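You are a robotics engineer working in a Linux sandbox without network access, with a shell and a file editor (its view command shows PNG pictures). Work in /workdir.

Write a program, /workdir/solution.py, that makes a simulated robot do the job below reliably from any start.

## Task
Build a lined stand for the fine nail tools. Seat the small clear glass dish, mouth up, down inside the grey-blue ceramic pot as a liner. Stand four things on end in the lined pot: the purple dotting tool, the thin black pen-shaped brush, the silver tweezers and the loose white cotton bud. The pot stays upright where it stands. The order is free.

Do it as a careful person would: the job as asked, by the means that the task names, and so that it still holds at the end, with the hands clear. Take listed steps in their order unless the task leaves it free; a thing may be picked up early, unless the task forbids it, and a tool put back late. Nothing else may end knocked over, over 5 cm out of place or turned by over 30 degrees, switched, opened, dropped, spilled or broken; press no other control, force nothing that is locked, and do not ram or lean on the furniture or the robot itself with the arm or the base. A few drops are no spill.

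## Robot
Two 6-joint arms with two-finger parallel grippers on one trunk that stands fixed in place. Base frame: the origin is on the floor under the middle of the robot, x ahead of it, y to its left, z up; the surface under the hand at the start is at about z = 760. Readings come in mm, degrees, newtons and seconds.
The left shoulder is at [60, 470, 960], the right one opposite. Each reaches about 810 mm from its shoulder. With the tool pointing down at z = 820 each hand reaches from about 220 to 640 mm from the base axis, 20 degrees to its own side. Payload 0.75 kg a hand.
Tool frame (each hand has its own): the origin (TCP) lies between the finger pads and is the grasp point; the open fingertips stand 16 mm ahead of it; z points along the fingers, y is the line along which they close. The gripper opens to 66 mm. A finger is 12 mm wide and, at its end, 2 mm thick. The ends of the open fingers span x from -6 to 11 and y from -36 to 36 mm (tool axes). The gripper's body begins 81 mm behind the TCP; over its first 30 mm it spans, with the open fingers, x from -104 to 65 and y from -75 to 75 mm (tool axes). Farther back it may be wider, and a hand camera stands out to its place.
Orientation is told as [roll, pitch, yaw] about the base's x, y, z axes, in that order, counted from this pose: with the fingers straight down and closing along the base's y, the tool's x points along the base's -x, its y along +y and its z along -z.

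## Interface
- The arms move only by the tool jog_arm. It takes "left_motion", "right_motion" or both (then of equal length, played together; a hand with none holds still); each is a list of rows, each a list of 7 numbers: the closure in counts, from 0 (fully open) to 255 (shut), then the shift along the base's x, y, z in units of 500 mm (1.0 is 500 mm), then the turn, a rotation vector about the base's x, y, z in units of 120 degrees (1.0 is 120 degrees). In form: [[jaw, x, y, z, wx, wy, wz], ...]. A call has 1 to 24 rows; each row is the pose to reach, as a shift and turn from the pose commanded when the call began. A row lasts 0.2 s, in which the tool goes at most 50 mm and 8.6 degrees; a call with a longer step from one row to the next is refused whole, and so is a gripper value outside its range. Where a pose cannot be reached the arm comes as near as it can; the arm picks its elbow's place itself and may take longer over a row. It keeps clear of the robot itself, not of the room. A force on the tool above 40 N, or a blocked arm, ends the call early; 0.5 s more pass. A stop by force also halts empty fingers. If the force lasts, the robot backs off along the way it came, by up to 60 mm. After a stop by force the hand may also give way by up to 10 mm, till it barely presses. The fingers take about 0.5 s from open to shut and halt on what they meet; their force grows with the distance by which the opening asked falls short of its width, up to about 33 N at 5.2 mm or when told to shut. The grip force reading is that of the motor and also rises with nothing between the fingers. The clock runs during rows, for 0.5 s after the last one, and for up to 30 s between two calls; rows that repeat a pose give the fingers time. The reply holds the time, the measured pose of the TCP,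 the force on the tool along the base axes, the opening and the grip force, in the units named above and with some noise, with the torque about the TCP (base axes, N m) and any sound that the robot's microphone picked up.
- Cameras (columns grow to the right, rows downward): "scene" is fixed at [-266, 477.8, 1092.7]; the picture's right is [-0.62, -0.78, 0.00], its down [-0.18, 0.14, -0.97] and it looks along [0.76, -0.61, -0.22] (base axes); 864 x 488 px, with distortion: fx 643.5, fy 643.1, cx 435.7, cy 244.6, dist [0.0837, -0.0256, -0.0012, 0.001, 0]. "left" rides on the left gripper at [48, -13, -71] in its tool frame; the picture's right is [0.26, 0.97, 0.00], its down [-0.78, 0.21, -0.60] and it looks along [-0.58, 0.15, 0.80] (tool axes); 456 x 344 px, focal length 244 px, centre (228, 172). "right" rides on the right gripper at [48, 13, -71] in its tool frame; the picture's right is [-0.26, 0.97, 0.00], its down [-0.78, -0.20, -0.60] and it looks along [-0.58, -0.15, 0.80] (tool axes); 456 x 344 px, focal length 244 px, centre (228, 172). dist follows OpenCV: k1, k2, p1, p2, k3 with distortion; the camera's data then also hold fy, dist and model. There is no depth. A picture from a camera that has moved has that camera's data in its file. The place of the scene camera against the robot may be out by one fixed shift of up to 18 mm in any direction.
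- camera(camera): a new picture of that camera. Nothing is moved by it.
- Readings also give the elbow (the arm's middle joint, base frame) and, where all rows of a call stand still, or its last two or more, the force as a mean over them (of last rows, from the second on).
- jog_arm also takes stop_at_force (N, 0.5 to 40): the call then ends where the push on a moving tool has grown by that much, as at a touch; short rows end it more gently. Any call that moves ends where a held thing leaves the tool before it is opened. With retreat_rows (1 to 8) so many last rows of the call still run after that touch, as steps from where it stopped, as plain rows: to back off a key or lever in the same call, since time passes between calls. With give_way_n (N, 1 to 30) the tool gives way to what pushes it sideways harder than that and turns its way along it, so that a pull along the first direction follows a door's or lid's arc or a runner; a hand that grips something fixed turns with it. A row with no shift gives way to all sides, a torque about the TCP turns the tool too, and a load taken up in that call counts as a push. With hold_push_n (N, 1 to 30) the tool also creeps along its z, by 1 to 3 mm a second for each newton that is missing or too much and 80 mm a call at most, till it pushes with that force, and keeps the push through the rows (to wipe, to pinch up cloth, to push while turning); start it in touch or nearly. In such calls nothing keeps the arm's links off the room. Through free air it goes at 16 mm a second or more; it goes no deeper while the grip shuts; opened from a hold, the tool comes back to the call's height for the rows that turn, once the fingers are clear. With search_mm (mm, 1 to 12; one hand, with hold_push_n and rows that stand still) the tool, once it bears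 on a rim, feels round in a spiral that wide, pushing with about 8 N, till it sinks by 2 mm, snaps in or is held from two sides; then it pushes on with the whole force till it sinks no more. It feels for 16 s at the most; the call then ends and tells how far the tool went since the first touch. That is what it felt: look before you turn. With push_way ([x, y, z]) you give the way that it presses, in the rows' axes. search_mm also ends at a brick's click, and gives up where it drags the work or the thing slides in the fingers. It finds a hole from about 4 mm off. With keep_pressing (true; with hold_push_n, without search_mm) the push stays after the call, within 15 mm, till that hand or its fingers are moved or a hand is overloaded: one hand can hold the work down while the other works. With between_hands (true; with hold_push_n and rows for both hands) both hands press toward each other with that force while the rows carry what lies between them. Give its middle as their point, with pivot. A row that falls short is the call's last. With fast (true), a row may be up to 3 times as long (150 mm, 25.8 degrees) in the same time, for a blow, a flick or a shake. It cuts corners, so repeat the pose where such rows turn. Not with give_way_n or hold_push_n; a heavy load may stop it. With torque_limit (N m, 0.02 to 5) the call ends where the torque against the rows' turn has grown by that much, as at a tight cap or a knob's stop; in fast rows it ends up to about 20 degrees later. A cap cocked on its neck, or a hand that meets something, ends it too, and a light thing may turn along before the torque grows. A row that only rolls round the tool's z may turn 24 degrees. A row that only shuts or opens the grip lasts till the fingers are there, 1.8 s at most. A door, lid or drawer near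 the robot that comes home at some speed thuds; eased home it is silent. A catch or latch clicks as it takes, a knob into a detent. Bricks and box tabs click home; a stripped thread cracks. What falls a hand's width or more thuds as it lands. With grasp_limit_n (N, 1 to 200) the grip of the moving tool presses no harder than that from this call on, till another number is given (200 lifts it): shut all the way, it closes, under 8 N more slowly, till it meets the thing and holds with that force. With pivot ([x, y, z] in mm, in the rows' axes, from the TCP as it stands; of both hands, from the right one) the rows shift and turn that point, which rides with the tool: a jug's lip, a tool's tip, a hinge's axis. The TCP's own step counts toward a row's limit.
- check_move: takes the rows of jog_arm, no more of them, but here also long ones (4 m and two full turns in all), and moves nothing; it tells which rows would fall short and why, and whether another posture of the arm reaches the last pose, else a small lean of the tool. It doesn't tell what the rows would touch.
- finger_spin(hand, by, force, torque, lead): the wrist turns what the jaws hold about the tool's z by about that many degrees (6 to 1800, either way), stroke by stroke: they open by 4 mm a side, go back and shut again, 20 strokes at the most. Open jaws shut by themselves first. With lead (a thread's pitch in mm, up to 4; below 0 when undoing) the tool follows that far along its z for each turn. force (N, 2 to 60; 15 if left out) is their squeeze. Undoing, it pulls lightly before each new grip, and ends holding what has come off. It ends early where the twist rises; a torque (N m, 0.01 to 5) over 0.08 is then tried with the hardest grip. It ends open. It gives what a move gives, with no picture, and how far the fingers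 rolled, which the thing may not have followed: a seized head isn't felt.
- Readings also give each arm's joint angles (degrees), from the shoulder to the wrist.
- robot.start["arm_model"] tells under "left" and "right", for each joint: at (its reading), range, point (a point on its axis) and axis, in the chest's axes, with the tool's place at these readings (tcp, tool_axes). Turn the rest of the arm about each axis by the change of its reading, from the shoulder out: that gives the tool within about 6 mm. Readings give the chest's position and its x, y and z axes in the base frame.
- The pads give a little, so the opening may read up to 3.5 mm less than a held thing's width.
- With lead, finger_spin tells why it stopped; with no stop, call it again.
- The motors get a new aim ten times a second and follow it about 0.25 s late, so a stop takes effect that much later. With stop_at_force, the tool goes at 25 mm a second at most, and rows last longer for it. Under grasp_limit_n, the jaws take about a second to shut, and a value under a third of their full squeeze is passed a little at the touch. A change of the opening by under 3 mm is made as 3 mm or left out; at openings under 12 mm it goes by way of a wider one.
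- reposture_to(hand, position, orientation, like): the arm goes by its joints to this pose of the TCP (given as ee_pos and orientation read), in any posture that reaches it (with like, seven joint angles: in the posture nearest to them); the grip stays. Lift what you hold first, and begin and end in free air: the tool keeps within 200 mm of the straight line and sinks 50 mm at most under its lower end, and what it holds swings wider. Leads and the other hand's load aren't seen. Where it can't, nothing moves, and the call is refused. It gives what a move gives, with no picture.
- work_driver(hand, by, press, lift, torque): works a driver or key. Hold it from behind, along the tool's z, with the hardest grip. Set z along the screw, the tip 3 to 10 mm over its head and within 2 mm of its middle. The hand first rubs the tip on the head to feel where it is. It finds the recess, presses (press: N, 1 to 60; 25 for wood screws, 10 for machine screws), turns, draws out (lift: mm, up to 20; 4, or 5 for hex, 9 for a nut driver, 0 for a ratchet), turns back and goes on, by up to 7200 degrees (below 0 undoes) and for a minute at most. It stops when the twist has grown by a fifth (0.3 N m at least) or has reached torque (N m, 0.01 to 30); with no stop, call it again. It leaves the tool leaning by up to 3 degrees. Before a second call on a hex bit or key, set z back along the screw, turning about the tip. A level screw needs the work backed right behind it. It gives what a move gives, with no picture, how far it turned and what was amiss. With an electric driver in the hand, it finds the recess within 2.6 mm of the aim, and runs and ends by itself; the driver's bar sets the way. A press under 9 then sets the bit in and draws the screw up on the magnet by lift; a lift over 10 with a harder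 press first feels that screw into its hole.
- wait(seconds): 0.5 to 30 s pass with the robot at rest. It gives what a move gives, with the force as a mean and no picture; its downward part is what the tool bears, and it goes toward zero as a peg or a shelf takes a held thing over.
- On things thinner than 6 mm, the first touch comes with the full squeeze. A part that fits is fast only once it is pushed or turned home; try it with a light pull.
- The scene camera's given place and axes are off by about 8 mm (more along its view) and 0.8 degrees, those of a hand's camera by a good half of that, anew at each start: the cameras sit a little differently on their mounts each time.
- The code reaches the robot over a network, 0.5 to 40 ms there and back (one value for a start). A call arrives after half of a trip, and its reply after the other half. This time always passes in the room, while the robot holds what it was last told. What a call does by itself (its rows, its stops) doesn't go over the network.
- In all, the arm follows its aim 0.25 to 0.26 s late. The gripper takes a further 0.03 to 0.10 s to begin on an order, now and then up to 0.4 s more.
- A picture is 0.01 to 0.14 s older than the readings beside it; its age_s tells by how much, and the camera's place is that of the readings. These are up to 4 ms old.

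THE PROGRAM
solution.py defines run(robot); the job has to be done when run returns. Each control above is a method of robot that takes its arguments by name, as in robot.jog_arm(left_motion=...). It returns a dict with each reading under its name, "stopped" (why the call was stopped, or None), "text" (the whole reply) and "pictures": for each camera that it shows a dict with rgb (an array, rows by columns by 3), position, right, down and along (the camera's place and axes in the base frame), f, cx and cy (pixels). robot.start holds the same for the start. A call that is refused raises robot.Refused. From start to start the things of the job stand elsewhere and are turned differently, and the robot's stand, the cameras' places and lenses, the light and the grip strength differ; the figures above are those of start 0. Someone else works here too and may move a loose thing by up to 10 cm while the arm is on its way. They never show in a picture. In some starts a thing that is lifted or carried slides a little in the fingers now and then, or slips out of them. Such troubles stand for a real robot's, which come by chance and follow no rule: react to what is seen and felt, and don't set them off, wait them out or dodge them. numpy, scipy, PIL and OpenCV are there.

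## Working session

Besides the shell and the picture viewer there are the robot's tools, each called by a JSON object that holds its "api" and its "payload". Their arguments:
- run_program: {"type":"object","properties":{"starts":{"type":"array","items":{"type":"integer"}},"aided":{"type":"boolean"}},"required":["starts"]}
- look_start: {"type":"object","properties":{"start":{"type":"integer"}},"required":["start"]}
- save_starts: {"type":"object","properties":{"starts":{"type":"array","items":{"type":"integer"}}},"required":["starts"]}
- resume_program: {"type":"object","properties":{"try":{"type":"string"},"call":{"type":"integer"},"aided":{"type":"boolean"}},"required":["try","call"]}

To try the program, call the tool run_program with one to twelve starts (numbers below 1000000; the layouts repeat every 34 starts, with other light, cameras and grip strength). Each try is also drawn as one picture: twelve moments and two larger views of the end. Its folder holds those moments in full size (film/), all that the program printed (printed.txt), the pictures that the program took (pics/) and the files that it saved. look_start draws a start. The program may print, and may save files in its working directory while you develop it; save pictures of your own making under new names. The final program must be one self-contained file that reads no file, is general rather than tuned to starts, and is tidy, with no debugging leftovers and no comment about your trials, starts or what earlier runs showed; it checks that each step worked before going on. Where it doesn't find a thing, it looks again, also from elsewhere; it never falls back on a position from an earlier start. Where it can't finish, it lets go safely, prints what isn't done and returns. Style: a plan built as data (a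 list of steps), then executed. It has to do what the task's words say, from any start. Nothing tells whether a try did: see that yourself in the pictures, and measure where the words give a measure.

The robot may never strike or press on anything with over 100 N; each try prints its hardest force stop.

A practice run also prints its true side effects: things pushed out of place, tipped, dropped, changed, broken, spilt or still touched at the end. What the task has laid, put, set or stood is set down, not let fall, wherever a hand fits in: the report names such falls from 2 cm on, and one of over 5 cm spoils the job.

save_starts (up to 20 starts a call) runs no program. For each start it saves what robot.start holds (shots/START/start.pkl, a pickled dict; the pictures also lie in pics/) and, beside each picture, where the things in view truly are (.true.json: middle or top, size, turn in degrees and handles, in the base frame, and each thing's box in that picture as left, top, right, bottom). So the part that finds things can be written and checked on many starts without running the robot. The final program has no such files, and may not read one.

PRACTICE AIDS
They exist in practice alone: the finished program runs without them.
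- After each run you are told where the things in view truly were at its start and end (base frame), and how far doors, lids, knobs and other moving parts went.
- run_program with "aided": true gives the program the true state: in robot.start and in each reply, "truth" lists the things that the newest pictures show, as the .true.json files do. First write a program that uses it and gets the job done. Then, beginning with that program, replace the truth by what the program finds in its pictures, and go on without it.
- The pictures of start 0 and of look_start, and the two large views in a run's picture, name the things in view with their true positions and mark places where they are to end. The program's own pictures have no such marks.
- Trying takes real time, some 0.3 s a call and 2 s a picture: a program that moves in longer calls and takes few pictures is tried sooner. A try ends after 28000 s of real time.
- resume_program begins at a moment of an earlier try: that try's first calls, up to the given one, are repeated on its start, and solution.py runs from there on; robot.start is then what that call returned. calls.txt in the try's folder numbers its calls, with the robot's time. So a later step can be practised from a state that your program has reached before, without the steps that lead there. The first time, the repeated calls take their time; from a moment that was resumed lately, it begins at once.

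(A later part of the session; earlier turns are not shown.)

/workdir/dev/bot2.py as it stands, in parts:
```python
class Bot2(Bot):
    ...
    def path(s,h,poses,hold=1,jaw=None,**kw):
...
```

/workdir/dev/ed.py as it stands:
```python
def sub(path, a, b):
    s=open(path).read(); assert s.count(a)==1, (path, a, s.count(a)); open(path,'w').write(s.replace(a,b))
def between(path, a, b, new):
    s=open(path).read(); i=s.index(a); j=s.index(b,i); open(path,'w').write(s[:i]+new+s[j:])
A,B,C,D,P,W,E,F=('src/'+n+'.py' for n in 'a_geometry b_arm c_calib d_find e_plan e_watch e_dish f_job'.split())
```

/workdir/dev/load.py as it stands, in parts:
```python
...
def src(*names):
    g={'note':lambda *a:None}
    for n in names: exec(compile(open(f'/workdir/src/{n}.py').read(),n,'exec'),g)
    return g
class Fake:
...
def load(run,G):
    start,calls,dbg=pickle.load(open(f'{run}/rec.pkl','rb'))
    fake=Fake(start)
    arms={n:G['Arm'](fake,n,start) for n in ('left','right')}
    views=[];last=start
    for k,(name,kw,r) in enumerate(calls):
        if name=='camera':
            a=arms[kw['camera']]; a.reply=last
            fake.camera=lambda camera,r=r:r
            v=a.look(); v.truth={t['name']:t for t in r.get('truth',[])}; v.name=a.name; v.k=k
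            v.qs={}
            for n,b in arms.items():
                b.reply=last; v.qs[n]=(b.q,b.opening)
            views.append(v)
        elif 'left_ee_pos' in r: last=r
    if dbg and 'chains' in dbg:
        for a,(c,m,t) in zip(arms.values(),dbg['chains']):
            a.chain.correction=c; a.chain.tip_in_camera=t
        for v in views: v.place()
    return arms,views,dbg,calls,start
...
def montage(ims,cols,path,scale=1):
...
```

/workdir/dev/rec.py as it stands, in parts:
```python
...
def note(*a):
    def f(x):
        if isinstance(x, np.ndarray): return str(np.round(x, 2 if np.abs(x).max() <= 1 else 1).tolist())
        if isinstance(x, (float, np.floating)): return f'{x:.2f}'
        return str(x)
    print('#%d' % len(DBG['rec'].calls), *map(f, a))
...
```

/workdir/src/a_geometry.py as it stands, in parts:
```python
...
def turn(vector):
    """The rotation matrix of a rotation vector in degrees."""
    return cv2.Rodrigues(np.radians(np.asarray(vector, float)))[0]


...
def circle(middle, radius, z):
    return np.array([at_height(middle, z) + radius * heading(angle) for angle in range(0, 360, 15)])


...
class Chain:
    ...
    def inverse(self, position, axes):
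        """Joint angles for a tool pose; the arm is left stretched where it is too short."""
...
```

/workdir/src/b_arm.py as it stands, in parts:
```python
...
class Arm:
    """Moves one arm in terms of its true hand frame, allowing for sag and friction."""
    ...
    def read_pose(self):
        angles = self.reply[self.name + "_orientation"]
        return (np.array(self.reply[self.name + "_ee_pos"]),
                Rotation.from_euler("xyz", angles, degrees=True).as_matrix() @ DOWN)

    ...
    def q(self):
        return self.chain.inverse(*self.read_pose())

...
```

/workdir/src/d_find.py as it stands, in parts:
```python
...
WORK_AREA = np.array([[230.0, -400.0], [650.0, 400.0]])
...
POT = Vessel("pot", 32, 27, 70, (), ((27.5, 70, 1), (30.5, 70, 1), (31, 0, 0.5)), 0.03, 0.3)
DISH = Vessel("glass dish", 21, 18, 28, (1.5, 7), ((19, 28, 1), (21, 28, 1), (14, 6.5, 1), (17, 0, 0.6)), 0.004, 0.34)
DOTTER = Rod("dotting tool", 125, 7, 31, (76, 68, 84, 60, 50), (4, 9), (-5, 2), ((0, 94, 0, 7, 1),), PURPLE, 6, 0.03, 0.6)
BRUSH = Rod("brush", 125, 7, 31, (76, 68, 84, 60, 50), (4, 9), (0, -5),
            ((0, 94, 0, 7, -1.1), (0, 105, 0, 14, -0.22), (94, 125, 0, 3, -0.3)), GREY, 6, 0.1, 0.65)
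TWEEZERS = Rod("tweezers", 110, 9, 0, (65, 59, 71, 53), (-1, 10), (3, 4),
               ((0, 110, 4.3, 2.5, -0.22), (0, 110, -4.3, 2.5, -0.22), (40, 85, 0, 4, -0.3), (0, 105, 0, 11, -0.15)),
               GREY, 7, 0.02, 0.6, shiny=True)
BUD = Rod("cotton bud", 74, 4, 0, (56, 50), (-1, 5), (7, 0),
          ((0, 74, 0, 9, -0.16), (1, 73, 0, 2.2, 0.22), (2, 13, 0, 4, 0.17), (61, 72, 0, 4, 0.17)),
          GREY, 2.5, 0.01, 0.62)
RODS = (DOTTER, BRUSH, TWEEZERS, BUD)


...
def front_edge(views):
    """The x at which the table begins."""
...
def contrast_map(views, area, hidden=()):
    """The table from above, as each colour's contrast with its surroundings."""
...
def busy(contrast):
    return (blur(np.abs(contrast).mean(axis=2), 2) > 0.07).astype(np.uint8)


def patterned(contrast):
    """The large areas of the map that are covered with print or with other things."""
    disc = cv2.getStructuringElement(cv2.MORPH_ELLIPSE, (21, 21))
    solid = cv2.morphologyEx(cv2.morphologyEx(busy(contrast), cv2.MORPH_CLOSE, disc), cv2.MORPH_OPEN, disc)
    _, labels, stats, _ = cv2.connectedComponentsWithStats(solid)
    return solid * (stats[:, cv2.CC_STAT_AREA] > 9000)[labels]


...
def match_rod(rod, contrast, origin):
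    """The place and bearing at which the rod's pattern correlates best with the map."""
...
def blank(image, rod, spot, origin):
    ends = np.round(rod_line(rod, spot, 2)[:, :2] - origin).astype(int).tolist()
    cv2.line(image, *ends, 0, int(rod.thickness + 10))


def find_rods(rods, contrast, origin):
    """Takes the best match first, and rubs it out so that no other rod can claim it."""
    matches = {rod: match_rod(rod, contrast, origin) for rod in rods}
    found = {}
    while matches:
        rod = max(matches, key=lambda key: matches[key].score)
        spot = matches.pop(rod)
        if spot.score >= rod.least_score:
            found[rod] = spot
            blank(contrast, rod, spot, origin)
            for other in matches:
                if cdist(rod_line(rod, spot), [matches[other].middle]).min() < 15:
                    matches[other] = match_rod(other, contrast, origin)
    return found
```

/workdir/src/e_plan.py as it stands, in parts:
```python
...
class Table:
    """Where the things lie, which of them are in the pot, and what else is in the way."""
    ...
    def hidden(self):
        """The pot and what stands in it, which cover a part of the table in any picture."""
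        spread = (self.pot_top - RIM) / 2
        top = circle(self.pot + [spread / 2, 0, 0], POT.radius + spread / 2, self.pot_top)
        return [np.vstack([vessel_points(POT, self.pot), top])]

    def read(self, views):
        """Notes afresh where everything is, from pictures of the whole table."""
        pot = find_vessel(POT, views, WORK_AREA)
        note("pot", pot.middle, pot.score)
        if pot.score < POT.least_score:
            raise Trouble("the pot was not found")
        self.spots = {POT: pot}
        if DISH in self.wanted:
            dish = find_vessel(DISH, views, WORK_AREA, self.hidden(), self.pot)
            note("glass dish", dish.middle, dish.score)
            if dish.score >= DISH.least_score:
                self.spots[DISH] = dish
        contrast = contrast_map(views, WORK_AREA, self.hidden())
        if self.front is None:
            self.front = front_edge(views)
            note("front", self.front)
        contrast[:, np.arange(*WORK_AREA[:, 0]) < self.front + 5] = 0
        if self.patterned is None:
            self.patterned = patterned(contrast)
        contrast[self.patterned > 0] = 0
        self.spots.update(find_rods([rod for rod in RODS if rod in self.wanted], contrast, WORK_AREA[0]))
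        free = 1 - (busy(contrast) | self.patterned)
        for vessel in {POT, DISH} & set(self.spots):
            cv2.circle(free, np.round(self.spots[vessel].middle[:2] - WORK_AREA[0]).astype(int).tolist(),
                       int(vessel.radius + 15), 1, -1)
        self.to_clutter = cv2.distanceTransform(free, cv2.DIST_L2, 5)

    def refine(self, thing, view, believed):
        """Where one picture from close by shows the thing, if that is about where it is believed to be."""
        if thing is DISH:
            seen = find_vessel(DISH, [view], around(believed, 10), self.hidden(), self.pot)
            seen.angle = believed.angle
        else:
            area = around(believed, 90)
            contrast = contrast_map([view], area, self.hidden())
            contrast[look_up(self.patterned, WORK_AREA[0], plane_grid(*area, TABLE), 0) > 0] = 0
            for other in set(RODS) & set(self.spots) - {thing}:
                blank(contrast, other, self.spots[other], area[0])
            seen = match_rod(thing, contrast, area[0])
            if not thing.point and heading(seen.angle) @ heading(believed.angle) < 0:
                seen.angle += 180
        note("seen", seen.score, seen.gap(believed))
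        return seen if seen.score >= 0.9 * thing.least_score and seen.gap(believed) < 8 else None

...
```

{"api": "run_program", "payload": {"starts": [47,48,49,50,52], "aided": true}}

```text
start 47: the program ran to its end; ended at 1337 s after 813 calls; force stops 5, the hardest at 40 N; side effects: none; picture: runs/016_start47/film.png
truly, at the start (base frame, mm): glass dish middle [495.0, -67.0, 774.0], turned -17.0 degrees; tool pot middle [500.0, 61.0, 795.0], turned 111.0 degrees; dotting tool middle [433.0, 207.0, 764.0], turned -90.0 degrees; clean-up brush middle [390.0, 217.0, 764.0], turned -90.0 degrees; decal tweezers middle [420.0, -170.0, 765.0], turned -68.0 degrees; cotton bud middle [390.0, 60.0, 762.0], turned 0.0 degrees; tweezers arm middle [422.0, -162.0, 764.0], turned to -0.0 degrees (shut 0.0, open 4.0); polish brush cap middle [605.0, -105.0, 798.0], turned -115.0 degrees; polish brush cap middle [615.0, -165.0, 798.0], turned -101.0 degrees; polish brush cap middle [620.0, -230.0, 798.0], turned -59.0 degrees; blue stamping polish middle [605.0, -105.0, 783.0], turned -115.0 degrees; white stamping polish middle [615.0, -165.0, 783.0], turned -101.0 degrees; silver stamping polish middle [605.0, -15.0, 785.0], turned -80.0 degrees; practice nail on the grey stand middle [583.0, 265.0, 778.0], turned -78.0 degrees; gel polish bottle middle [620.0, -230.0, 783.0], turned -59.0 degrees; polish brush cap middle [675.0, -110.0, 798.0], turned -87.0 degrees
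truly, at the end (base frame, mm): tool pot middle [500.0, 60.0, 795.0], turned 112.0 degrees; dotting tool middle [521.0, 68.0, 829.0], turned 66.0 degrees; clean-up brush middle [408.0, 254.0, 764.0], turned 61.0 degrees; decal tweezers middle [492.0, -155.0, 766.0], turned -42.0 degrees; cotton bud middle [520.0, 56.0, 809.0], turned -61.0 degrees; practice nail on the white stand middle [590.0, 320.0, 778.0], turned -95.0 degrees; tweezers arm middle [487.0, -151.0, 761.0], turned to -0.0 degrees (shut 0.0, open 4.0); polish brush cap middle [620.0, -230.0, 798.0], turned -59.0 degrees; practice nail on the grey stand middle [583.0, 265.0, 778.0], turned -78.0 degrees; gel polish bottle middle [620.0, -230.0, 783.0], turned -59.0 degrees
truly, parts that move: tweezers arm turns from 0 (shut) to 4 (open) degrees: -0 at the start, -0 to 4.2 on the way, -0 at the end; jelly stamper head slides from 0 (shut) to 4 (open) mm: -0 at the start, -0 to -0 on the way, -0 at the end
MODE 2 True
ts limit at 40 N (the readings are from after the stop); the commanded pose is now the measured one
Trouble: the left arm was stopped: the held thing left the tool
Trouble: the right arm was stopped: the held thing left the tool
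Trouble: the tweezers was not found
Trouble: the tweezers was not found
Trouble: the tweezers was not found
Trouble: the tweezers was not found
Trouble: the left arm was stopped: the held thing left the tool
Trouble: the brush was not found
Trouble: the brush was not found
Trouble: the brush was not found
Trouble: the brush was not found
Trouble: the left arm was stopped: the held thing left the tool
Not done: stand the tweezers in the pot; stand the brush in the pot

start 48: the program ran to its end; ended at 517 s after 297 calls; force stops 0; side effects: dappen dish tipped; picture: runs/016_start48/film.png
truly, at the start (base frame, mm): glass dish middle [380.0, -1.0, 774.0], turned 95.0 degrees; tool pot middle [445.0, 109.0, 795.0], turned -162.0 degrees; dotting tool middle [383.0, 157.0, 764.0], turned -90.0 degrees; clean-up brush middle [340.0, 168.0, 764.0], turned -90.0 degrees; decal tweezers middle [382.0, -157.0, 765.0], turned 150.0 degrees; cotton bud middle [340.0, 10.0, 762.0], turned 0.0 degrees; practice nail on the grey stand middle [533.0, 215.0, 778.0], turned -78.0 degrees; practice nail on the white stand middle [540.0, 270.0, 778.0], turned -95.0 degrees; tweezers arm middle [385.0, -165.0, 764.0], turned to -0.0 degrees (shut 0.0, open 4.0); practice nail on the black stand middle [600.0, 275.0, 778.0], turned -104.0 degrees; practice nail on the pink stand middle [550.0, 355.0, 777.0], turned -86.0 degrees; jelly stamper head middle [670.0, 265.0, 813.0], slid to -0.0 (shut 0.0, open 4.0); polish brush cap middle [641.0, 86.0, 770.0], turned 32.0 degrees; penguin stamping plate middle [639.0, 112.0, 762.0], turned 127.0 degrees; practice nail on the green stand middle [610.0, 355.0, 777.0], turned -77.0 degrees; jelly stamper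 middle [670.0, 265.0, 784.0], turned -90.0 degrees
truly, at the end (base frame, mm): glass dish middle [332.0, 70.0, 774.0], turned 43.0 degrees; tool pot middle [445.0, 109.0, 795.0], turned -162.0 degrees; dotting tool middle [383.0, 157.0, 764.0], turned -90.0 degrees; clean-up brush middle [340.0, 168.0, 764.0], turned -90.0 degrees; decal tweezers middle [382.0, -157.0, 765.0], turned 150.0 degrees; cotton bud middle [337.0, -20.0, 762.0], turned 10.0 degrees; practice nail on the yellow stand middle [555.0, 415.0, 777.0], turned -68.0 degrees; practice nail on the pink stand middle [550.0, 355.0, 777.0], turned -86.0 degrees; practice nail on the white stand middle [540.0, 270.0, 778.0], turned -95.0 degrees; polish brush cap middle [570.0, -280.0, 798.0], turned -59.0 degrees; tweezers arm middle [385.0, -165.0, 764.0], turned to -0.0 degrees (shut 0.0, open 4.0); practice nail on the grey stand middle [533.0, 215.0, 778.0], turned -78.0 degrees; practice nail on the green stand middle [610.0, 355.0, 777.0], turned -77.0 degrees; gel polish bottle middle [570.0, -280.0, 783.0], turned -59.0 degrees; polish brush cap middle [565.0, -215.0, 798.0], turned -101.0 degrees; practice nail on the purple stand middle [622.0, 418.0, 777.0], turned -98.0 degrees
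truly, parts that move: tweezers arm turns from 0 (shut) to 4 (open) degrees: -0 at the start, -0 to -0 on the way, -0 at the end; jelly stamper head slides from 0 (shut) to 4 (open) mm: -0 at the start, -0 to -0 on the way, -0 at the end
MODE 2 True
Trouble: the left arm was stopped: the held thing left the tool
Trouble: the glass dish was not found
Trouble: the fingers did not come down astride the dish's wall
Trouble: the fingers did not come down astride the dish's wall
Trouble: the fingers did not come down astride the dish's wall
Not done: seat the glass dish in the pot; stand the cotton bud in the pot; stand the tweezers in the pot; stand the brush in the pot; stand the dotting tool in the pot

start 49: the program ran to its end; ended at 525 s after 293 calls; force stops 0; side effects: dappen dish tipped; picture: runs/016_start49/film.png
truly, at the start (base frame, mm): glass dish middle [397.0, 20.0, 774.0], turned -127.0 degrees; tool pot middle [457.0, 131.0, 795.0], turned 37.0 degrees; dotting tool middle [383.0, 157.0, 764.0], turned -90.0 degrees; clean-up brush middle [340.0, 167.0, 764.0], turned -90.0 degrees; decal tweezers middle [451.0, -157.0, 765.0], turned -38.0 degrees; cotton bud middle [340.0, 10.0, 762.0], turned 0.0 degrees; tweezers arm middle [450.0, -149.0, 764.0], turned to -0.0 degrees (shut 0.0, open 4.0); polish brush cap middle [555.0, -155.0, 798.0], turned -115.0 degrees; polish brush cap middle [565.0, -215.0, 798.0], turned -101.0 degrees; silver stamping polish middle [555.0, -65.0, 785.0], turned -80.0 degrees; practice nail on the grey stand middle [533.0, 215.0, 778.0], turned -78.0 degrees; blue stamping polish middle [555.0, -155.0, 783.0], turned -115.0 degrees; practice nail on the white stand middle [540.0, 270.0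, 778.0], turned -95.0 degrees; white stamping polish middle [565.0, -215.0, 783.0], turned -101.0 degrees; polish brush cap middle [570.0, -280.0, 798.0], turned -59.0 degrees; polish brush cap middle [625.0, -160.0, 798.0], turned -87.0 degrees
truly, at the end (base frame, mm): glass dish middle [434.0, 176.0, 779.0], turned -17.0 degrees; tool pot middle [457.0, 131.0, 795.0], turned 37.0 degrees; dotting tool middle [370.0, 160.0, 764.0], turned 60.0 degrees; clean-up brush middle [340.0, 167.0, 764.0], turned -90.0 degrees; decal tweezers middle [451.0, -157.0, 765.0], turned -38.0 degrees; cotton bud middle [340.0, 10.0, 762.0], turned 0.0 degrees; practice nail on the yellow stand middle [555.0, 415.0, 777.0], turned -68.0 degrees; practice nail on the pink stand middle [550.0, 355.0, 777.0], turned -86.0 degrees; polish brush cap middle [570.0, -280.0, 798.0], turned -59.0 degrees; practice nail on the white stand middle [540.0, 270.0, 778.0], turned -95.0 degrees; polish brush cap middle [565.0, -215.0, 798.0], turned -101.0 degrees; gel polish bottle middle [570.0, -280.0, 783.0], turned -59.0 degrees; tweezers arm middle [450.0, -149.0, 764.0], turned to -0.0 degrees (shut 0.0, open 4.0); practice nail on the green stand middle [610.0, 355.0, 777.0], turned -77.0 degrees; practice nail on the purple stand middle [622.0, 418.0, 777.0], turned -98.0 degrees; white stamping polish middle [565.0, -215.0, 783.0], turned -101.0 degrees
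truly, parts that move: tweezers arm turns from 0 (shut) to 4 (open) degrees: -0 at the start, -0 to -0 on the way, -0 at the end; jelly stamper head slides from 0 (shut) to 4 (open) mm: -0 at the start, -0 to -0 on the way, -0 at the end; dispenser lid turns from 0 (shut) to 125 (open) degrees: 0 at the start, 0 to 0 on the way, 0 at the end; mixer power key slides from 0 (shut) to 2 (open) mm: -0 at the start, -0 to -0 on the way, -0 at the end
MODE 2 True
Trouble: the left arm was stopped: the held thing left the tool
Trouble: the glass dish was not found
Trouble: the glass dish was not found
Trouble: the glass dish was not found
Trouble: the glass dish was not found
Not done: seat the glass dish in the pot; stand the cotton bud in the pot; stand the tweezers in the pot; stand the brush in the pot; stand the dotting tool in the pot

start 50: the program ran to its end; ended at 524 s after 289 calls; force stops 0; side effects: dappen dish tipped; picture: runs/016_start50/film.png
truly, at the start (base frame, mm): glass dish middle [460.0, -57.0, 774.0], turned 150.0 degrees; tool pot middle [502.0, 63.0, 795.0], turned -127.0 degrees; dotting tool middle [433.0, 107.0, 764.0], turned -90.0 degrees; clean-up brush middle [390.0, 117.0, 764.0], turned -90.0 degrees; decal tweezers middle [333.0, -118.0, 765.0], turned -63.0 degrees; cotton bud middle [390.0, -40.0, 762.0], turned 0.0 degrees; tweezers arm middle [335.0, -110.0, 764.0], turned to -0.0 degrees (shut 0.0, open 4.0); polish brush cap middle [605.0, -205.0, 798.0], turned -115.0 degrees; silver stamping polish middle [605.0, -115.0, 785.0], turned -80.0 degrees; polish brush cap middle [615.0, -265.0, 798.0], turned -101.0 degrees; blue stamping polish middle [605.0, -205.0, 783.0], turned -115.0 degrees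; practice nail on the grey stand middle [583.0, 165.0, 778.0], turned -78.0 degrees; practice nail on the white stand middle [590.0, 220.0, 778.0], turned -95.0 degrees; white stamping polish middle [615.0, -265.0, 783.0], turned -101.0 degrees; polish brush cap middle [620.0, -330.0, 798.0], turned -59.0 degrees; polish brush cap middle [675.0, -210.0, 798.0], turned -87.0 degrees
truly, at the end (base frame, mm): glass dish middle [511.0, 15.0, 779.0], turned -38.0 degrees; tool pot middle [502.0, 63.0, 795.0], turned -127.0 degrees; dotting tool middle [434.0, 127.0, 764.0], turned -123.0 degrees; clean-up brush middle [390.0, 117.0, 764.0], turned -90.0 degrees; decal tweezers middle [309.0, -142.0, 765.0], turned -23.0 degrees; cotton bud middle [395.0, -41.0, 762.0], turned 7.0 degrees; tweezers arm middle [305.0, -135.0, 764.0], turned to -0.0 degrees (shut 0.0, open 4.0); polish brush cap middle [620.0, -330.0, 798.0], turned -59.0 degrees; practice nail on the yellow stand middle [605.0, 365.0, 777.0], turned -68.0 degrees; polish brush cap middle [615.0, -265.0, 798.0], turned -101.0 degrees; practice nail on the pink stand middle [600.0, 305.0, 777.0], turned -86.0 degrees; gel polish bottle middle [620.0, -330.0, 783.0], turned -59.0 degrees; polish brush cap middle [605.0, -205.0, 798.0], turned -115.0 degrees; white stamping polish middle [615.0, -265.0, 783.0], turned -101.0 degrees; practice nail on the white stand middle [590.0, 220.0, 778.0], turned -95.0 degrees
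truly, parts that move: tweezers arm turns from 0 (shut) to 4 (open) degrees: -0 at the start, -0 to -0 on the way, -0 at the end; jelly stamper head slides from 0 (shut) to 4 (open) mm: -0 at the start, -0 to -0 on the way, -0 at the end; sticky roll turns from 0 (shut) to 360 (open) degrees: -0 at the start, -0 to -0 on the way, -0 at the end; dispenser lid turns from 0 (shut) to 125 (open) degrees: 0 at the start, 0 to 0 on the way, 0 at the end
MODE 2 False
Trouble: the glass dish has slipped out of the fingers
The glass dish is hard to see in the pot, but it is nowhere on the table.
Trouble: no hand can reach the leaning dish
The glass dish is hard to see in the pot, but it is nowhere on the table.
Trouble: no hand can reach the leaning dish
The glass dish is hard to see in the pot, but it is nowhere on the table.
Trouble: no hand can reach the leaning dish
The glass dish is hard to see in the pot, but it is nowhere on the table.
Trouble: no hand can reach the leaning dish
Not done: seat the glass dish in the pot; stand the cotton bud in the pot; stand the tweezers in the pot; stand the brush in the pot; stand the dotting tool in the pot

start 52: the program ran to its end; ended at 428 s after 242 calls; force stops 0; side effects: dappen dish tipped; picture: runs/016_start52/film.png
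truly, at the start (base frame, mm): glass dish middle [437.0, -119.0, 774.0], turned 161.0 degrees; tool pot middle [464.0, 5.0, 795.0], turned 19.0 degrees; dotting tool middle [383.0, 157.0, 764.0], turned -90.0 degrees; clean-up brush middle [340.0, 168.0, 764.0], turned -90.0 degrees; decal tweezers middle [328.0, -55.0, 765.0], turned -5.0 degrees; cotton bud middle [340.0, 10.0, 762.0], turned 0.0 degrees; tweezers arm middle [323.0, -50.0, 764.0], turned to -0.0 degrees (shut 0.0, open 4.0); practice nail on the grey stand middle [533.0, 215.0, 778.0], turned -78.0 degrees; polish brush cap middle [555.0, -155.0, 798.0], turned -115.0 degrees; practice nail on the white stand middle [540.0, 270.0, 778.0], turned -95.0 degrees; polish brush cap middle [565.0, -215.0, 798.0], turned -101.0 degrees; blue stamping polish middle [555.0, -155.0, 783.0], turned -115.0 degrees; silver stamping polish middle [555.0, -65.0, 785.0], turned -80.0 degrees; practice nail on the black stand middle [600.0, 275.0, 778.0], turned -104.0 degrees; practice nail on the pink stand middle [550.0, 355.0, 777.0], turned -86.0 degrees; white stamping polish middle [565.0, -215.0, 783.0], turned -101.0 degrees
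truly, at the end (base frame, mm): glass dish middle [485.0, -48.0, 774.0], turned 32.0 degrees; tool pot middle [464.0, 5.0, 795.0], turned 19.0 degrees; dotting tool middle [383.0, 157.0, 764.0], turned -90.0 degrees; clean-up brush middle [340.0, 168.0, 764.0], turned -90.0 degrees; decal tweezers middle [328.0, -55.0, 765.0], turned -5.0 degrees; cotton bud middle [340.0, 10.0, 762.0], turned 0.0 degrees; polish brush cap middle [570.0, -280.0, 798.0], turned -59.0 degrees; polish brush cap middle [565.0, -215.0, 798.0], turned -101.0 degrees; gel polish bottle middle [570.0, -280.0, 783.0], turned -59.0 degrees; white stamping polish middle [565.0, -215.0, 783.0], turned -101.0 degrees; polish brush cap middle [555.0, -155.0, 798.0], turned -115.0 degrees; polish brush cap middle [635.0, -220.0, 798.0], turned -73.0 degrees; blue stamping polish middle [555.0, -155.0, 783.0], turned -115.0 degrees
truly, parts that move: tweezers arm turns from 0 (shut) to 4 (open) degrees: -0 at the start, -0 to -0 on the way, -0 at the end; jelly stamper head slides from 0 (shut) to 4 (open) mm: -0 at the start, -0 to -0 on the way, -0 at the end; sticky roll turns from 0 (shut) to 360 (open) degrees: -0 at the start, -0 to -0 on the way, -0 at the end
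MODE 2 True
Trouble: the right arm was stopped: the held thing left the tool
Trouble: the glass dish was not found
Trouble: the glass dish was not found
Trouble: the glass dish was not found
Trouble: the glass dish was not found
Not done: seat the glass dish in the pot; stand the cotton bud in the pot; stand the tweezers in the pot; stand the brush in the pot; stand the dotting tool in the pot
```

```bash
cd /workdir && grep -l "left the tool" runs/0{0,1[0-5]}*/{log,printed,calls}.txt 2>/dev/null; for f in $(grep -l "left the tool" runs/0{0,1[0-5]}*/log.txt 2>/dev/null); do echo $f; grep -B6 -A3 "left the tool" $f | cut -c1-150 | head -40; done; grep -B6 -A6 "limit at 40" runs/016_start47/log.txt | cut -c1-140 | head -40
```

```text
runs/007_start12/log.txt
runs/007_start12/printed.txt
runs/007_start12/log.txt
    ~~~~~~~~~~~^^^^^^^^^^^^^^^^^^^^^^
  File "solution.py", line 332, in follow
    self.send(commands + commands[-1:])
    ~~~~~~~~~^^^^^^^^^^^^^^^^^^^^^^^^^^
  File "solution.py", line 318, in send
    raise Trouble(f"the {self.name} arm was stopped: {self.reply['stopped']}")
<run_path>.Trouble: the left arm was stopped: stopped in row 5 (left hand): the held thing left the tool; the commanded pose is now the measured one
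Trouble: the right arm was stopped: the held thing left the tool
#82 SEARCH
#121 pot [500.2, 57.6, 795.0] 0.53
#121 glass dish [514.5, -43.2, 774.0] 0.42
#121 plan glass dish right 1.17 True [-12.9, -12.9, 19.0] [0.0, -0.14, -0.99] 16.00
#124 seen 0.60 0.44
Trouble: the right arm was stopped: stopped in row 6 (right hand): the force on the tool passed its limit at 40 N (the readings are from aft
#129 SEARCH
#168 pot [499.8, 57.3, 795.0] 0.54
#168 glass dish [514.7, -43.4, 774.0] 0.46
#168 plan glass dish right 1.16 True [-12.9, -12.9, 19.0] [0.0, -0.14, -0.99] 16.00
#171 seen 0.60 0.22
#180 down [0.6, 0.6, 1.6] [-18.8, -18.3, 1.6]
#181 gripped 3.50 33.00 [0.8, 1.0, 1.9] [-17.5, -18.8, 1.4]
#189 pot [0.81, 0.62, 0.0] 0.37
#191 pinch [-3, -1, 0, 3] 0.34 0.19
Trouble: the right arm was stopped: stopped in row 4 (right hand): the force on the tool passed its limit at 40 N (the readings are from aft
#192 put down [350.0, -25.0, 774.0] 0
Trouble: the right arm was stopped: stopped in row 6 (right hand): the force on the tool passed its limit at 40 N (the readings are from aft
#194 put down [350.0, -25.0, 774.0] 0
Trouble: the right arm was stopped: stopped in row 6 (right hand): the force on the tool passed its limit at 40 N (the readings are from aft
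#195 put down [350.0, -25.0, 774.0] 0
Trouble: the right arm was stopped: stopped in row 6 (right hand): the force on the tool passed its limit at 40 N (the readings are from aft
#196 put down [350.0, -25.0, 774.0] 0
#206 plan glass dish left 0.00 True [0.0, 18.2, 19.0] [0.0, -0.14, -0.99] 16.00
#210 seen 0.60 2.07
#217 down [-0.0, 1.8, -2.6] [-4.8, 8.5, 3.6]
#218 gripped 4.00 32.80 [0.2, 1.5, -2.7] [4.5, -6.5, 6.9]
#227 pot [0.38, 0.46, 0.0] 0.35
```

```bash
cd /workdir && grep -v "^ " runs/007_start12/log.txt | tail -12 | cut -c1-160; cat > dev/fs.py <<'EOF'
"""largest horizontal force readings in free air, with the arm's stretch"""
import sys,glob; sys.path.insert(0,'dev')
from load import *
G=src('a_geometry','b_arm'); globals().update(G)
for run in sys.argv[1:]:
    start,calls,dbg=pickle.load(open(run+'/rec.pkl','rb'))
    fake=Fake(start); arms={n:Arm(fake,n,start) for n in('left','right')}
    o=[]; big=[]
    for k,(name,kw,r) in enumerate(calls):
        if name!='jog_arm': continue
        n=list(kw)[0].split('_')[0]; a=arms[n]; a.reply=r; f=np.array(r[n+'_ft_force']); q=a.q
        big.append((np.linalg.norm(f),k,n[0],q[2]-a.chain.kink,q[4]))
        if r['stopped'] and 'force' in r['stopped']:
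            o.append(f"   STOP {k} {n} {np.round(r[n+'_ee_pos'])} F{np.round(f)} bend {q[2]-a.chain.kink:.0f} wrist {q[4]:.0f} {r['stopped'][:18]} of {len(kw[n+'_motion'])}")
    big.sort(reverse=True)
    print(run[5:],' '.join(f'{b[0]:.0f}{b[2]}@{b[3]:.0f}' for b in big[:4]),*o,sep='\n' if o else ' ')
EOF
python3 dev/fs.py runs/016_start47 runs/015* runs/014* runs/012* | grep -v "^$"
```

```text
#gripped 0.8 32.8
#lifted 0.8
#beside -60 0.8
#pot [-102.9 -120.1    0. ] 0.19
#in [-0.6 -0.5 -1.1] 792.0 0.8
#plan tweezers left 9.6 True [25.  0.  4.] [ 0.2  -0.17 -0.96] 23
#seen tweezers 0.68 3.2
#down [ 1.3 -1.   1.3] [12.1, -14.6, 12.7]
#gripped 0.8 32.3
#lifted 0.8
Traceback (most recent call last):
<run_path>.Trouble: the left arm was stopped: stopped in row 5 (left hand): the held thing left the tool; the commanded pose is now the measured one
016_start47
37r@18 36r@26 34r@24 34l@29
   STOP 125 right [500. -29. 868.] F[-23. -27.  -2.] bend 26 wrist 75 stopped in row 6 ( of 13
   STOP 191 right [498.  65. 887.] F[ -8. -11.  -1.] bend 24 wrist 55 stopped in row 4 ( of 4
   STOP 193 right [487.  60. 898.] F[-21. -26.  -2.] bend 23 wrist 60 stopped in row 6 ( of 20
   STOP 194 right [479.  56. 898.] F[-21. -27.  -4.] bend 24 wrist 62 stopped in row 6 ( of 20
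   STOP 195 right [470.  50. 891.] F[-1. -1.  3.] bend 27 wrist 63 stopped in row 6 ( of 20
015_start34 34l@34 31l@34 31r@32 30l@37
015_start35 34l@37 34l@30 32l@33 31l@33
015_start36 30l@41 30l@41 29l@33 29l@51
015_start37 34l@35 32l@33 30l@48 30l@43
015_start38 37r@25 32r@33 31r@33 29l@33
015_start39 32l@34 29r@32 28l@34 27l@47
015_start40 33l@33 33l@32 32l@32 31r@32
015_start41 31l@33 31l@38 29l@41 29l@39
015_start46 40l@26 35l@24 34l@20 34l@19
015_start9 32r@34 31l@22 31l@23 31r@34
014_start22 35l@29 33l@31 32l@36 31l@39
014_start23 31l@42 30r@33 30l@41 29l@36
014_start25 33r@32 30r@32 30l@44 30l@33
014_start27 31r@32 29r@32 29l@32 29l@38
014_start28 33l@43 32l@33 31l@34 30l@34
014_start30 33l@33 31l@35 31r@32 31l@33
014_start32 36r@22 36r@24 35r@21 32l@33
014_start9 34r@33 34r@31 34r@32 33r@33
012_start10 30r@35 30l@26 30l@33 29l@25
012_start11 32l@33 31l@34 31l@33 30r@31
012_start13 36l@26 36r@23 35r@31 33l@26
012_start14 32r@22 32l@42 31l@42 31l@33
012_start15 32r@32 32r@35 29l@31 28r@34
012_start4
37r@21 37r@24 36r@24 35r@23
   STOP 84 right [552.  -5. 883.] F[-14. -13.  -3.] bend 26 wrist 59 stopped in row 2 ( of 2
012_start5 34l@30 33l@30 33l@33 31l@33
012_start9 33r@35 32r@34 31r@36 31r@35
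```

```bash
cd /workdir && cat > dev/fs2.py <<'EOF'
import sys,glob; sys.path.insert(0,'dev')
from load import *
G=src('a_geometry','b_arm'); globals().update(G)
run=sys.argv[1]
start,calls,dbg=pickle.load(open(run+'/rec.pkl','rb'))
fake=Fake(start); arms={n:Arm(fake,n,start) for n in('left','right')}
for k in map(int,sys.argv[2:]):
    name,kw,r=calls[k]; n=list(kw)[0].split('_')[0]; a=arms[n]
    j=k-1
    while 'left_ee_pos' not in calls[j][2]: j-=1
    a.reply=calls[j][2]; p,ax=a.read_pose()
    Q=[a.q]+[a.chain.inverse(p+500*np.array(row[1:4]),turn(120*np.array(row[4:]))@ax) for row in kw[n+'_motion']]
    print(k,r['stopped'],'F0',a.reply[n+'_ft_force']); print('   bend',np.round([q[2]-a.chain.kink for q in Q[:10]]),'sh',np.round([q[1] for q in Q[:10]]))
    print('   ',r['text'][:100].replace('\n',' | '))
EOF
python3 dev/fs2.py runs/016_start47 125 191 193 196 | cut -c1-260; python3 dev/fs2.py runs/012_start4 84 | cut -c1-260
```

```text
125 stopped in row 6 (right hand): the force on the tool passed its limit at 40 N (the readings are from after the stop); the commanded pose is now the measured one F0 [-20.3, -25.8, -3.8]
   bend [22. 22. 22. 25. 28. 30. 33. 35. 37. 39.] sh [58. 58. 58. 55. 54. 53. 51. 50. 49. 48.]
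    time: 221.2 | left_ee_pos: [299.2, 418.9, 1037.2] | left_orientation: [2.1, -1.4, 4.2] | left_ft_force: [-
191 stopped in row 4 (right hand): the force on the tool passed its limit at 40 N (the readings are from after the stop); the commanded pose is now the measured one F0 [-22.0, -29.5, -3.6]
   bend [18. 22. 24. 26. 26.] sh [59. 56. 55. 55. 55.]
    time: 335.5 | left_ee_pos: [411.0, 185.0, 943.8] | left_orientation: [-1.9, -28.2, -45.7] | left_ft_force:
193 stopped in row 6 (right hand): the force on the tool passed its limit at 40 N (the readings are from after the stop); the commanded pose is now the measured one F0 [-7.2, -9.2, -1.3]
   bend [24. 20. 20. 23. 25. 26. 28. 30. 32. 34.] sh [58. 57. 57. 55. 54. 53. 52. 51. 50. 49.]
    time: 341.7 | left_ee_pos: [303.5, 415.6, 1040.7] | left_orientation: [2.8, -0.2, 4.3] | left_ft_force: [-
196 None F0 [-0.8, -0.6, 3.2]
   bend [27. 24. 24. 27. 29. 31. 34. 36. 38. 40.] sh [55. 54. 54. 52. 51. 50. 49. 48. 47. 45.]
    time: 353.3 | left_ee_pos: [303.7, 415.6, 1040.7] | left_orientation: [2.8, -0.2, 4.3] | left_ft_force: [-
84 stopped in row 2 (right hand): the force on the tool passed its limit at 40 N (the readings are from after the stop); the commanded pose is now the measured one F0 [-26.6, -26.0, -4.1]
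   bend [21. 26. 26.] sh [57. 54. 54.]
    time: 148.9 | left_ee_pos: [542.3, 113.5, 920.5] | left_orientation: [-4.6, -30.4, -76.1] | left_ft_force:
```

```bash
cd /workdir && grep -n "SEARCH\|DROP\|plan" runs/016_start47/log.txt | cut -c1-50 | tr '\n' ';' | cut -c1-1500; cat > dev/sr.py <<'EOF'
import sys,glob; sys.path.insert(0,'dev')
from load import *
G=src('a_geometry','b_arm','c_calib','d_find','e_dish','e_plan'); globals().update(G)
run=sys.argv[1]; arms,views,dbg,calls,start=load(run,G); ims=[]
for k in map(int,sys.argv[2:]):
    vs=[v for v in views if v.k>=k][:12]
    t=Table(); t.read(views[:18]); t.inside=[DISH,BUD]; t.wanted=[TWEEZERS,BRUSH,DOTTER]; t.read(vs)
    c=contrast_map(vs,WORK_AREA,t.hidden()); c[t.patterned>0]=0; c[:,:max(int(t.front+5-230),0)]=0
    print(k,{a.name:round(s.score,2) for a,s in t.spots.items()},[(r.name,round(m.score,2),np.round(m.middle[:2])) for r in RODS for m in [match_rod(r,c,WORK_AREA[0])]])
    ims.append(np.clip(128+c*300,0,255).astype(np.uint8))
montage(ims,4,'dev/m0.png')
EOF
```

```text
6:#62 plan glass dish right 0.00 True [-17.6, -4.7;10:#79 DROP glass dish;12:#82 SEARCH;15:#121 plan glass dish right 1.17 True [-12.9, -1;18:#129 SEARCH;21:#168 plan glass dish right 1.16 True [-12.9, -1;35:#206 plan glass dish left 0.00 True [0.0, 18.2,;44:#248 plan cotton bud left 0.00 True [-19.0, 0.0;48:#266 DROP cotton bud;50:#268 SEARCH;52:#307 plan cotton bud left 0.00 True [19.0, 0.0,;60:#346 plan tweezers right 0.00 True [10.0, 0.0, ;64:#366 DROP tweezers;66:#369 SEARCH;69:#411 SEARCH;72:#451 SEARCH;75:#491 SEARCH;78:#531 plan brush left 0.00 True [13.5, 0.0, 1.9];82:#550 DROP brush;84:#552 SEARCH;87:#593 SEARCH;90:#633 SEARCH;93:#673 SEARCH;96:#713 plan dotting tool left 10.22 True [-12.5, ;100:#733 DROP dotting tool;102:#735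 SEARCH;104:#774 plan dotting tool left 3.37 True [13.5, 0;
```

```bash
cd /workdir && python3 dev/sr.py runs/016_start47 369 552
```

```text
369 {'pot': 0.48, 'dotting tool': 0.94, 'brush': 0.86} [('dotting tool', 0.94, array([433., 205.])), ('brush', 0.86, array([391., 215.])), ('tweezers', 0.83, array([391., 207.])), ('cotton bud', 0.53, array([281., 124.]))]
552 {'pot': 0.49, 'dotting tool': 0.87, 'tweezers': 0.71} [('dotting tool', 0.87, array([434., 205.])), ('brush', 0.64, array([463., 252.])), ('tweezers', 0.71, array([463., 253.])), ('cotton bud', 0.4, array([ 502., -169.]))]
```

View /workdir/dev/m0.png

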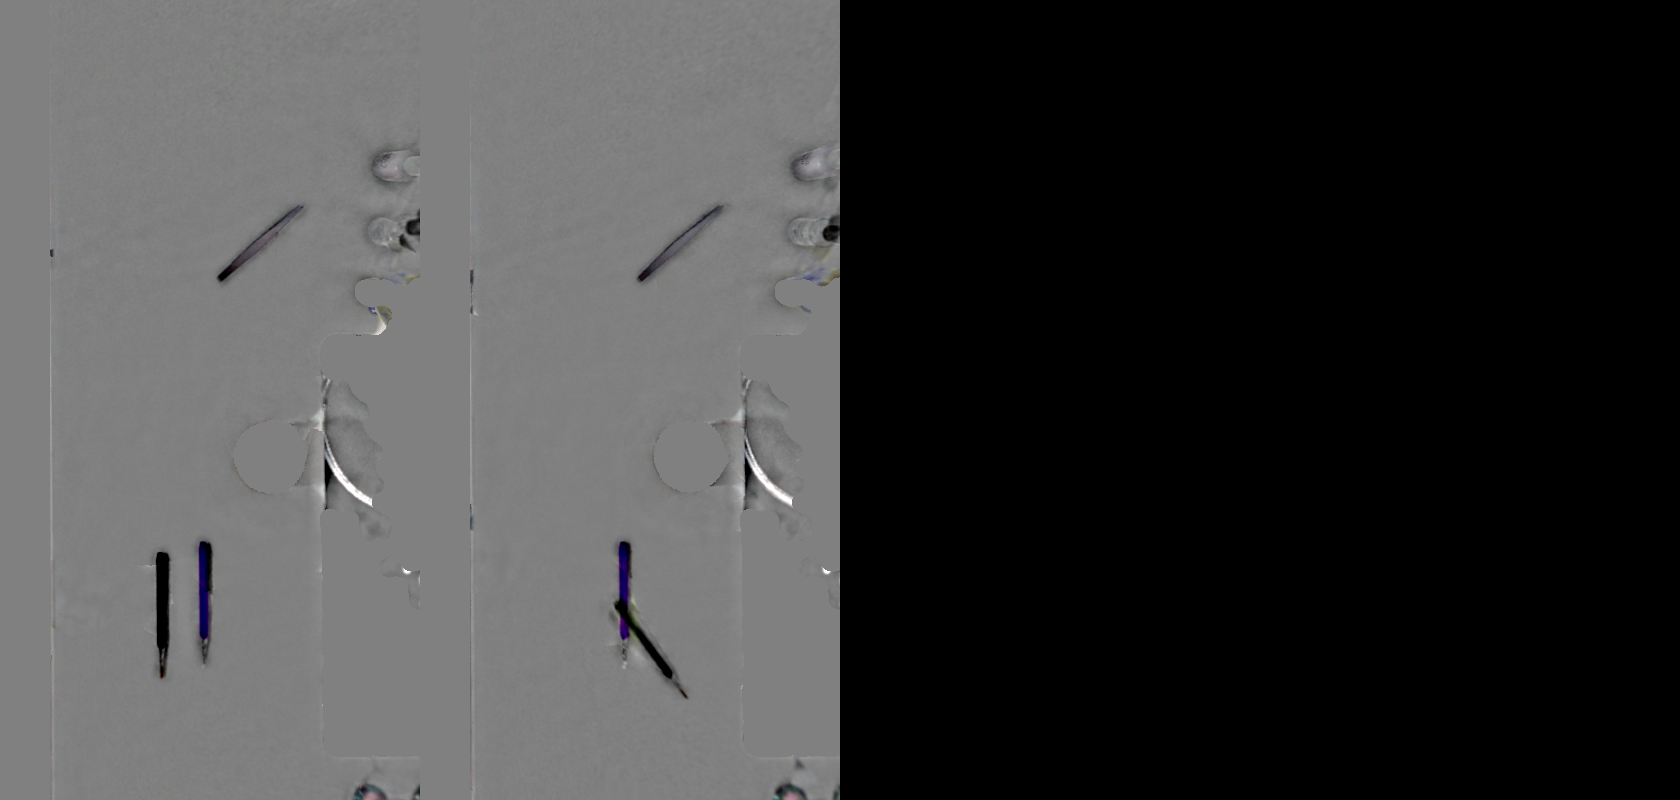

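```bash
cd /workdir && python3 - <<'EOF'
exec(open('dev/ed.py').read())
s=open(D).read(); i=s.index('def find_rods('); open(D,'w').write(s[:i].rstrip()+'\n')
sub(D,"RODS = (DOTTER, BRUSH, TWEEZERS, BUD)\n","RODS = (DOTTER, BRUSH, TWEEZERS, BUD)  # the most distinct first\n")
between(P,'''        contrast = contrast_map(views, WORK_AREA, self.hidden())
        if self.front is None:''','''    def refine(self''','''        contrast = contrast_map(views, WORK_AREA, self.hidden())
        first = self.clutter is None
        if first:
            self.front = front_edge(views)
        contrast[:, np.arange(*WORK_AREA[:, 0]) < self.front + 5] = 0
        clutter = patterned(contrast) if first else self.clutter
        contrast[clutter > 0] = 0
        for rod in RODS:
            if rod in self.wanted:
                spot = match_rod(rod, contrast, WORK_AREA[0])
                note(rod.name, spot.middle, spot.score)
                if spot.score >= rod.least_score * (1 if first else 0.85):
                    self.spots[rod] = spot
                    blank(contrast, rod, spot, WORK_AREA[0])
        others = busy(contrast)
        for vessel in {POT, DISH} & set(self.spots):
            cv2.circle(others, np.round(self.spots[vessel].middle[:2] - WORK_AREA[0]).astype(int).tolist(),
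                       int(vessel.radius + 15), 0, -1)
        self.to_clutter = cv2.distanceTransform(1 - (others | clutter), cv2.DIST_L2, 5)
        if first and set(self.wanted) <= set(self.spots):
            self.clutter = clutter | cv2.dilate(others, np.ones((13, 13)))

''')
EOF
grep -n "patterned" src/*.py
```

```text
src/d_find.py:138:def patterned(contrast):
src/e_plan.py:46:        self.patterned = None
src/e_plan.py:89:        clutter = patterned(contrast) if first else self.clutter
src/e_plan.py:114:            contrast[look_up(self.patterned, WORK_AREA[0], plane_grid(*area, TABLE), 0) > 0] = 0
src/f_job.py:51:        """Calibrates both arms on the patterned mat, and notes where everything lies."""
```

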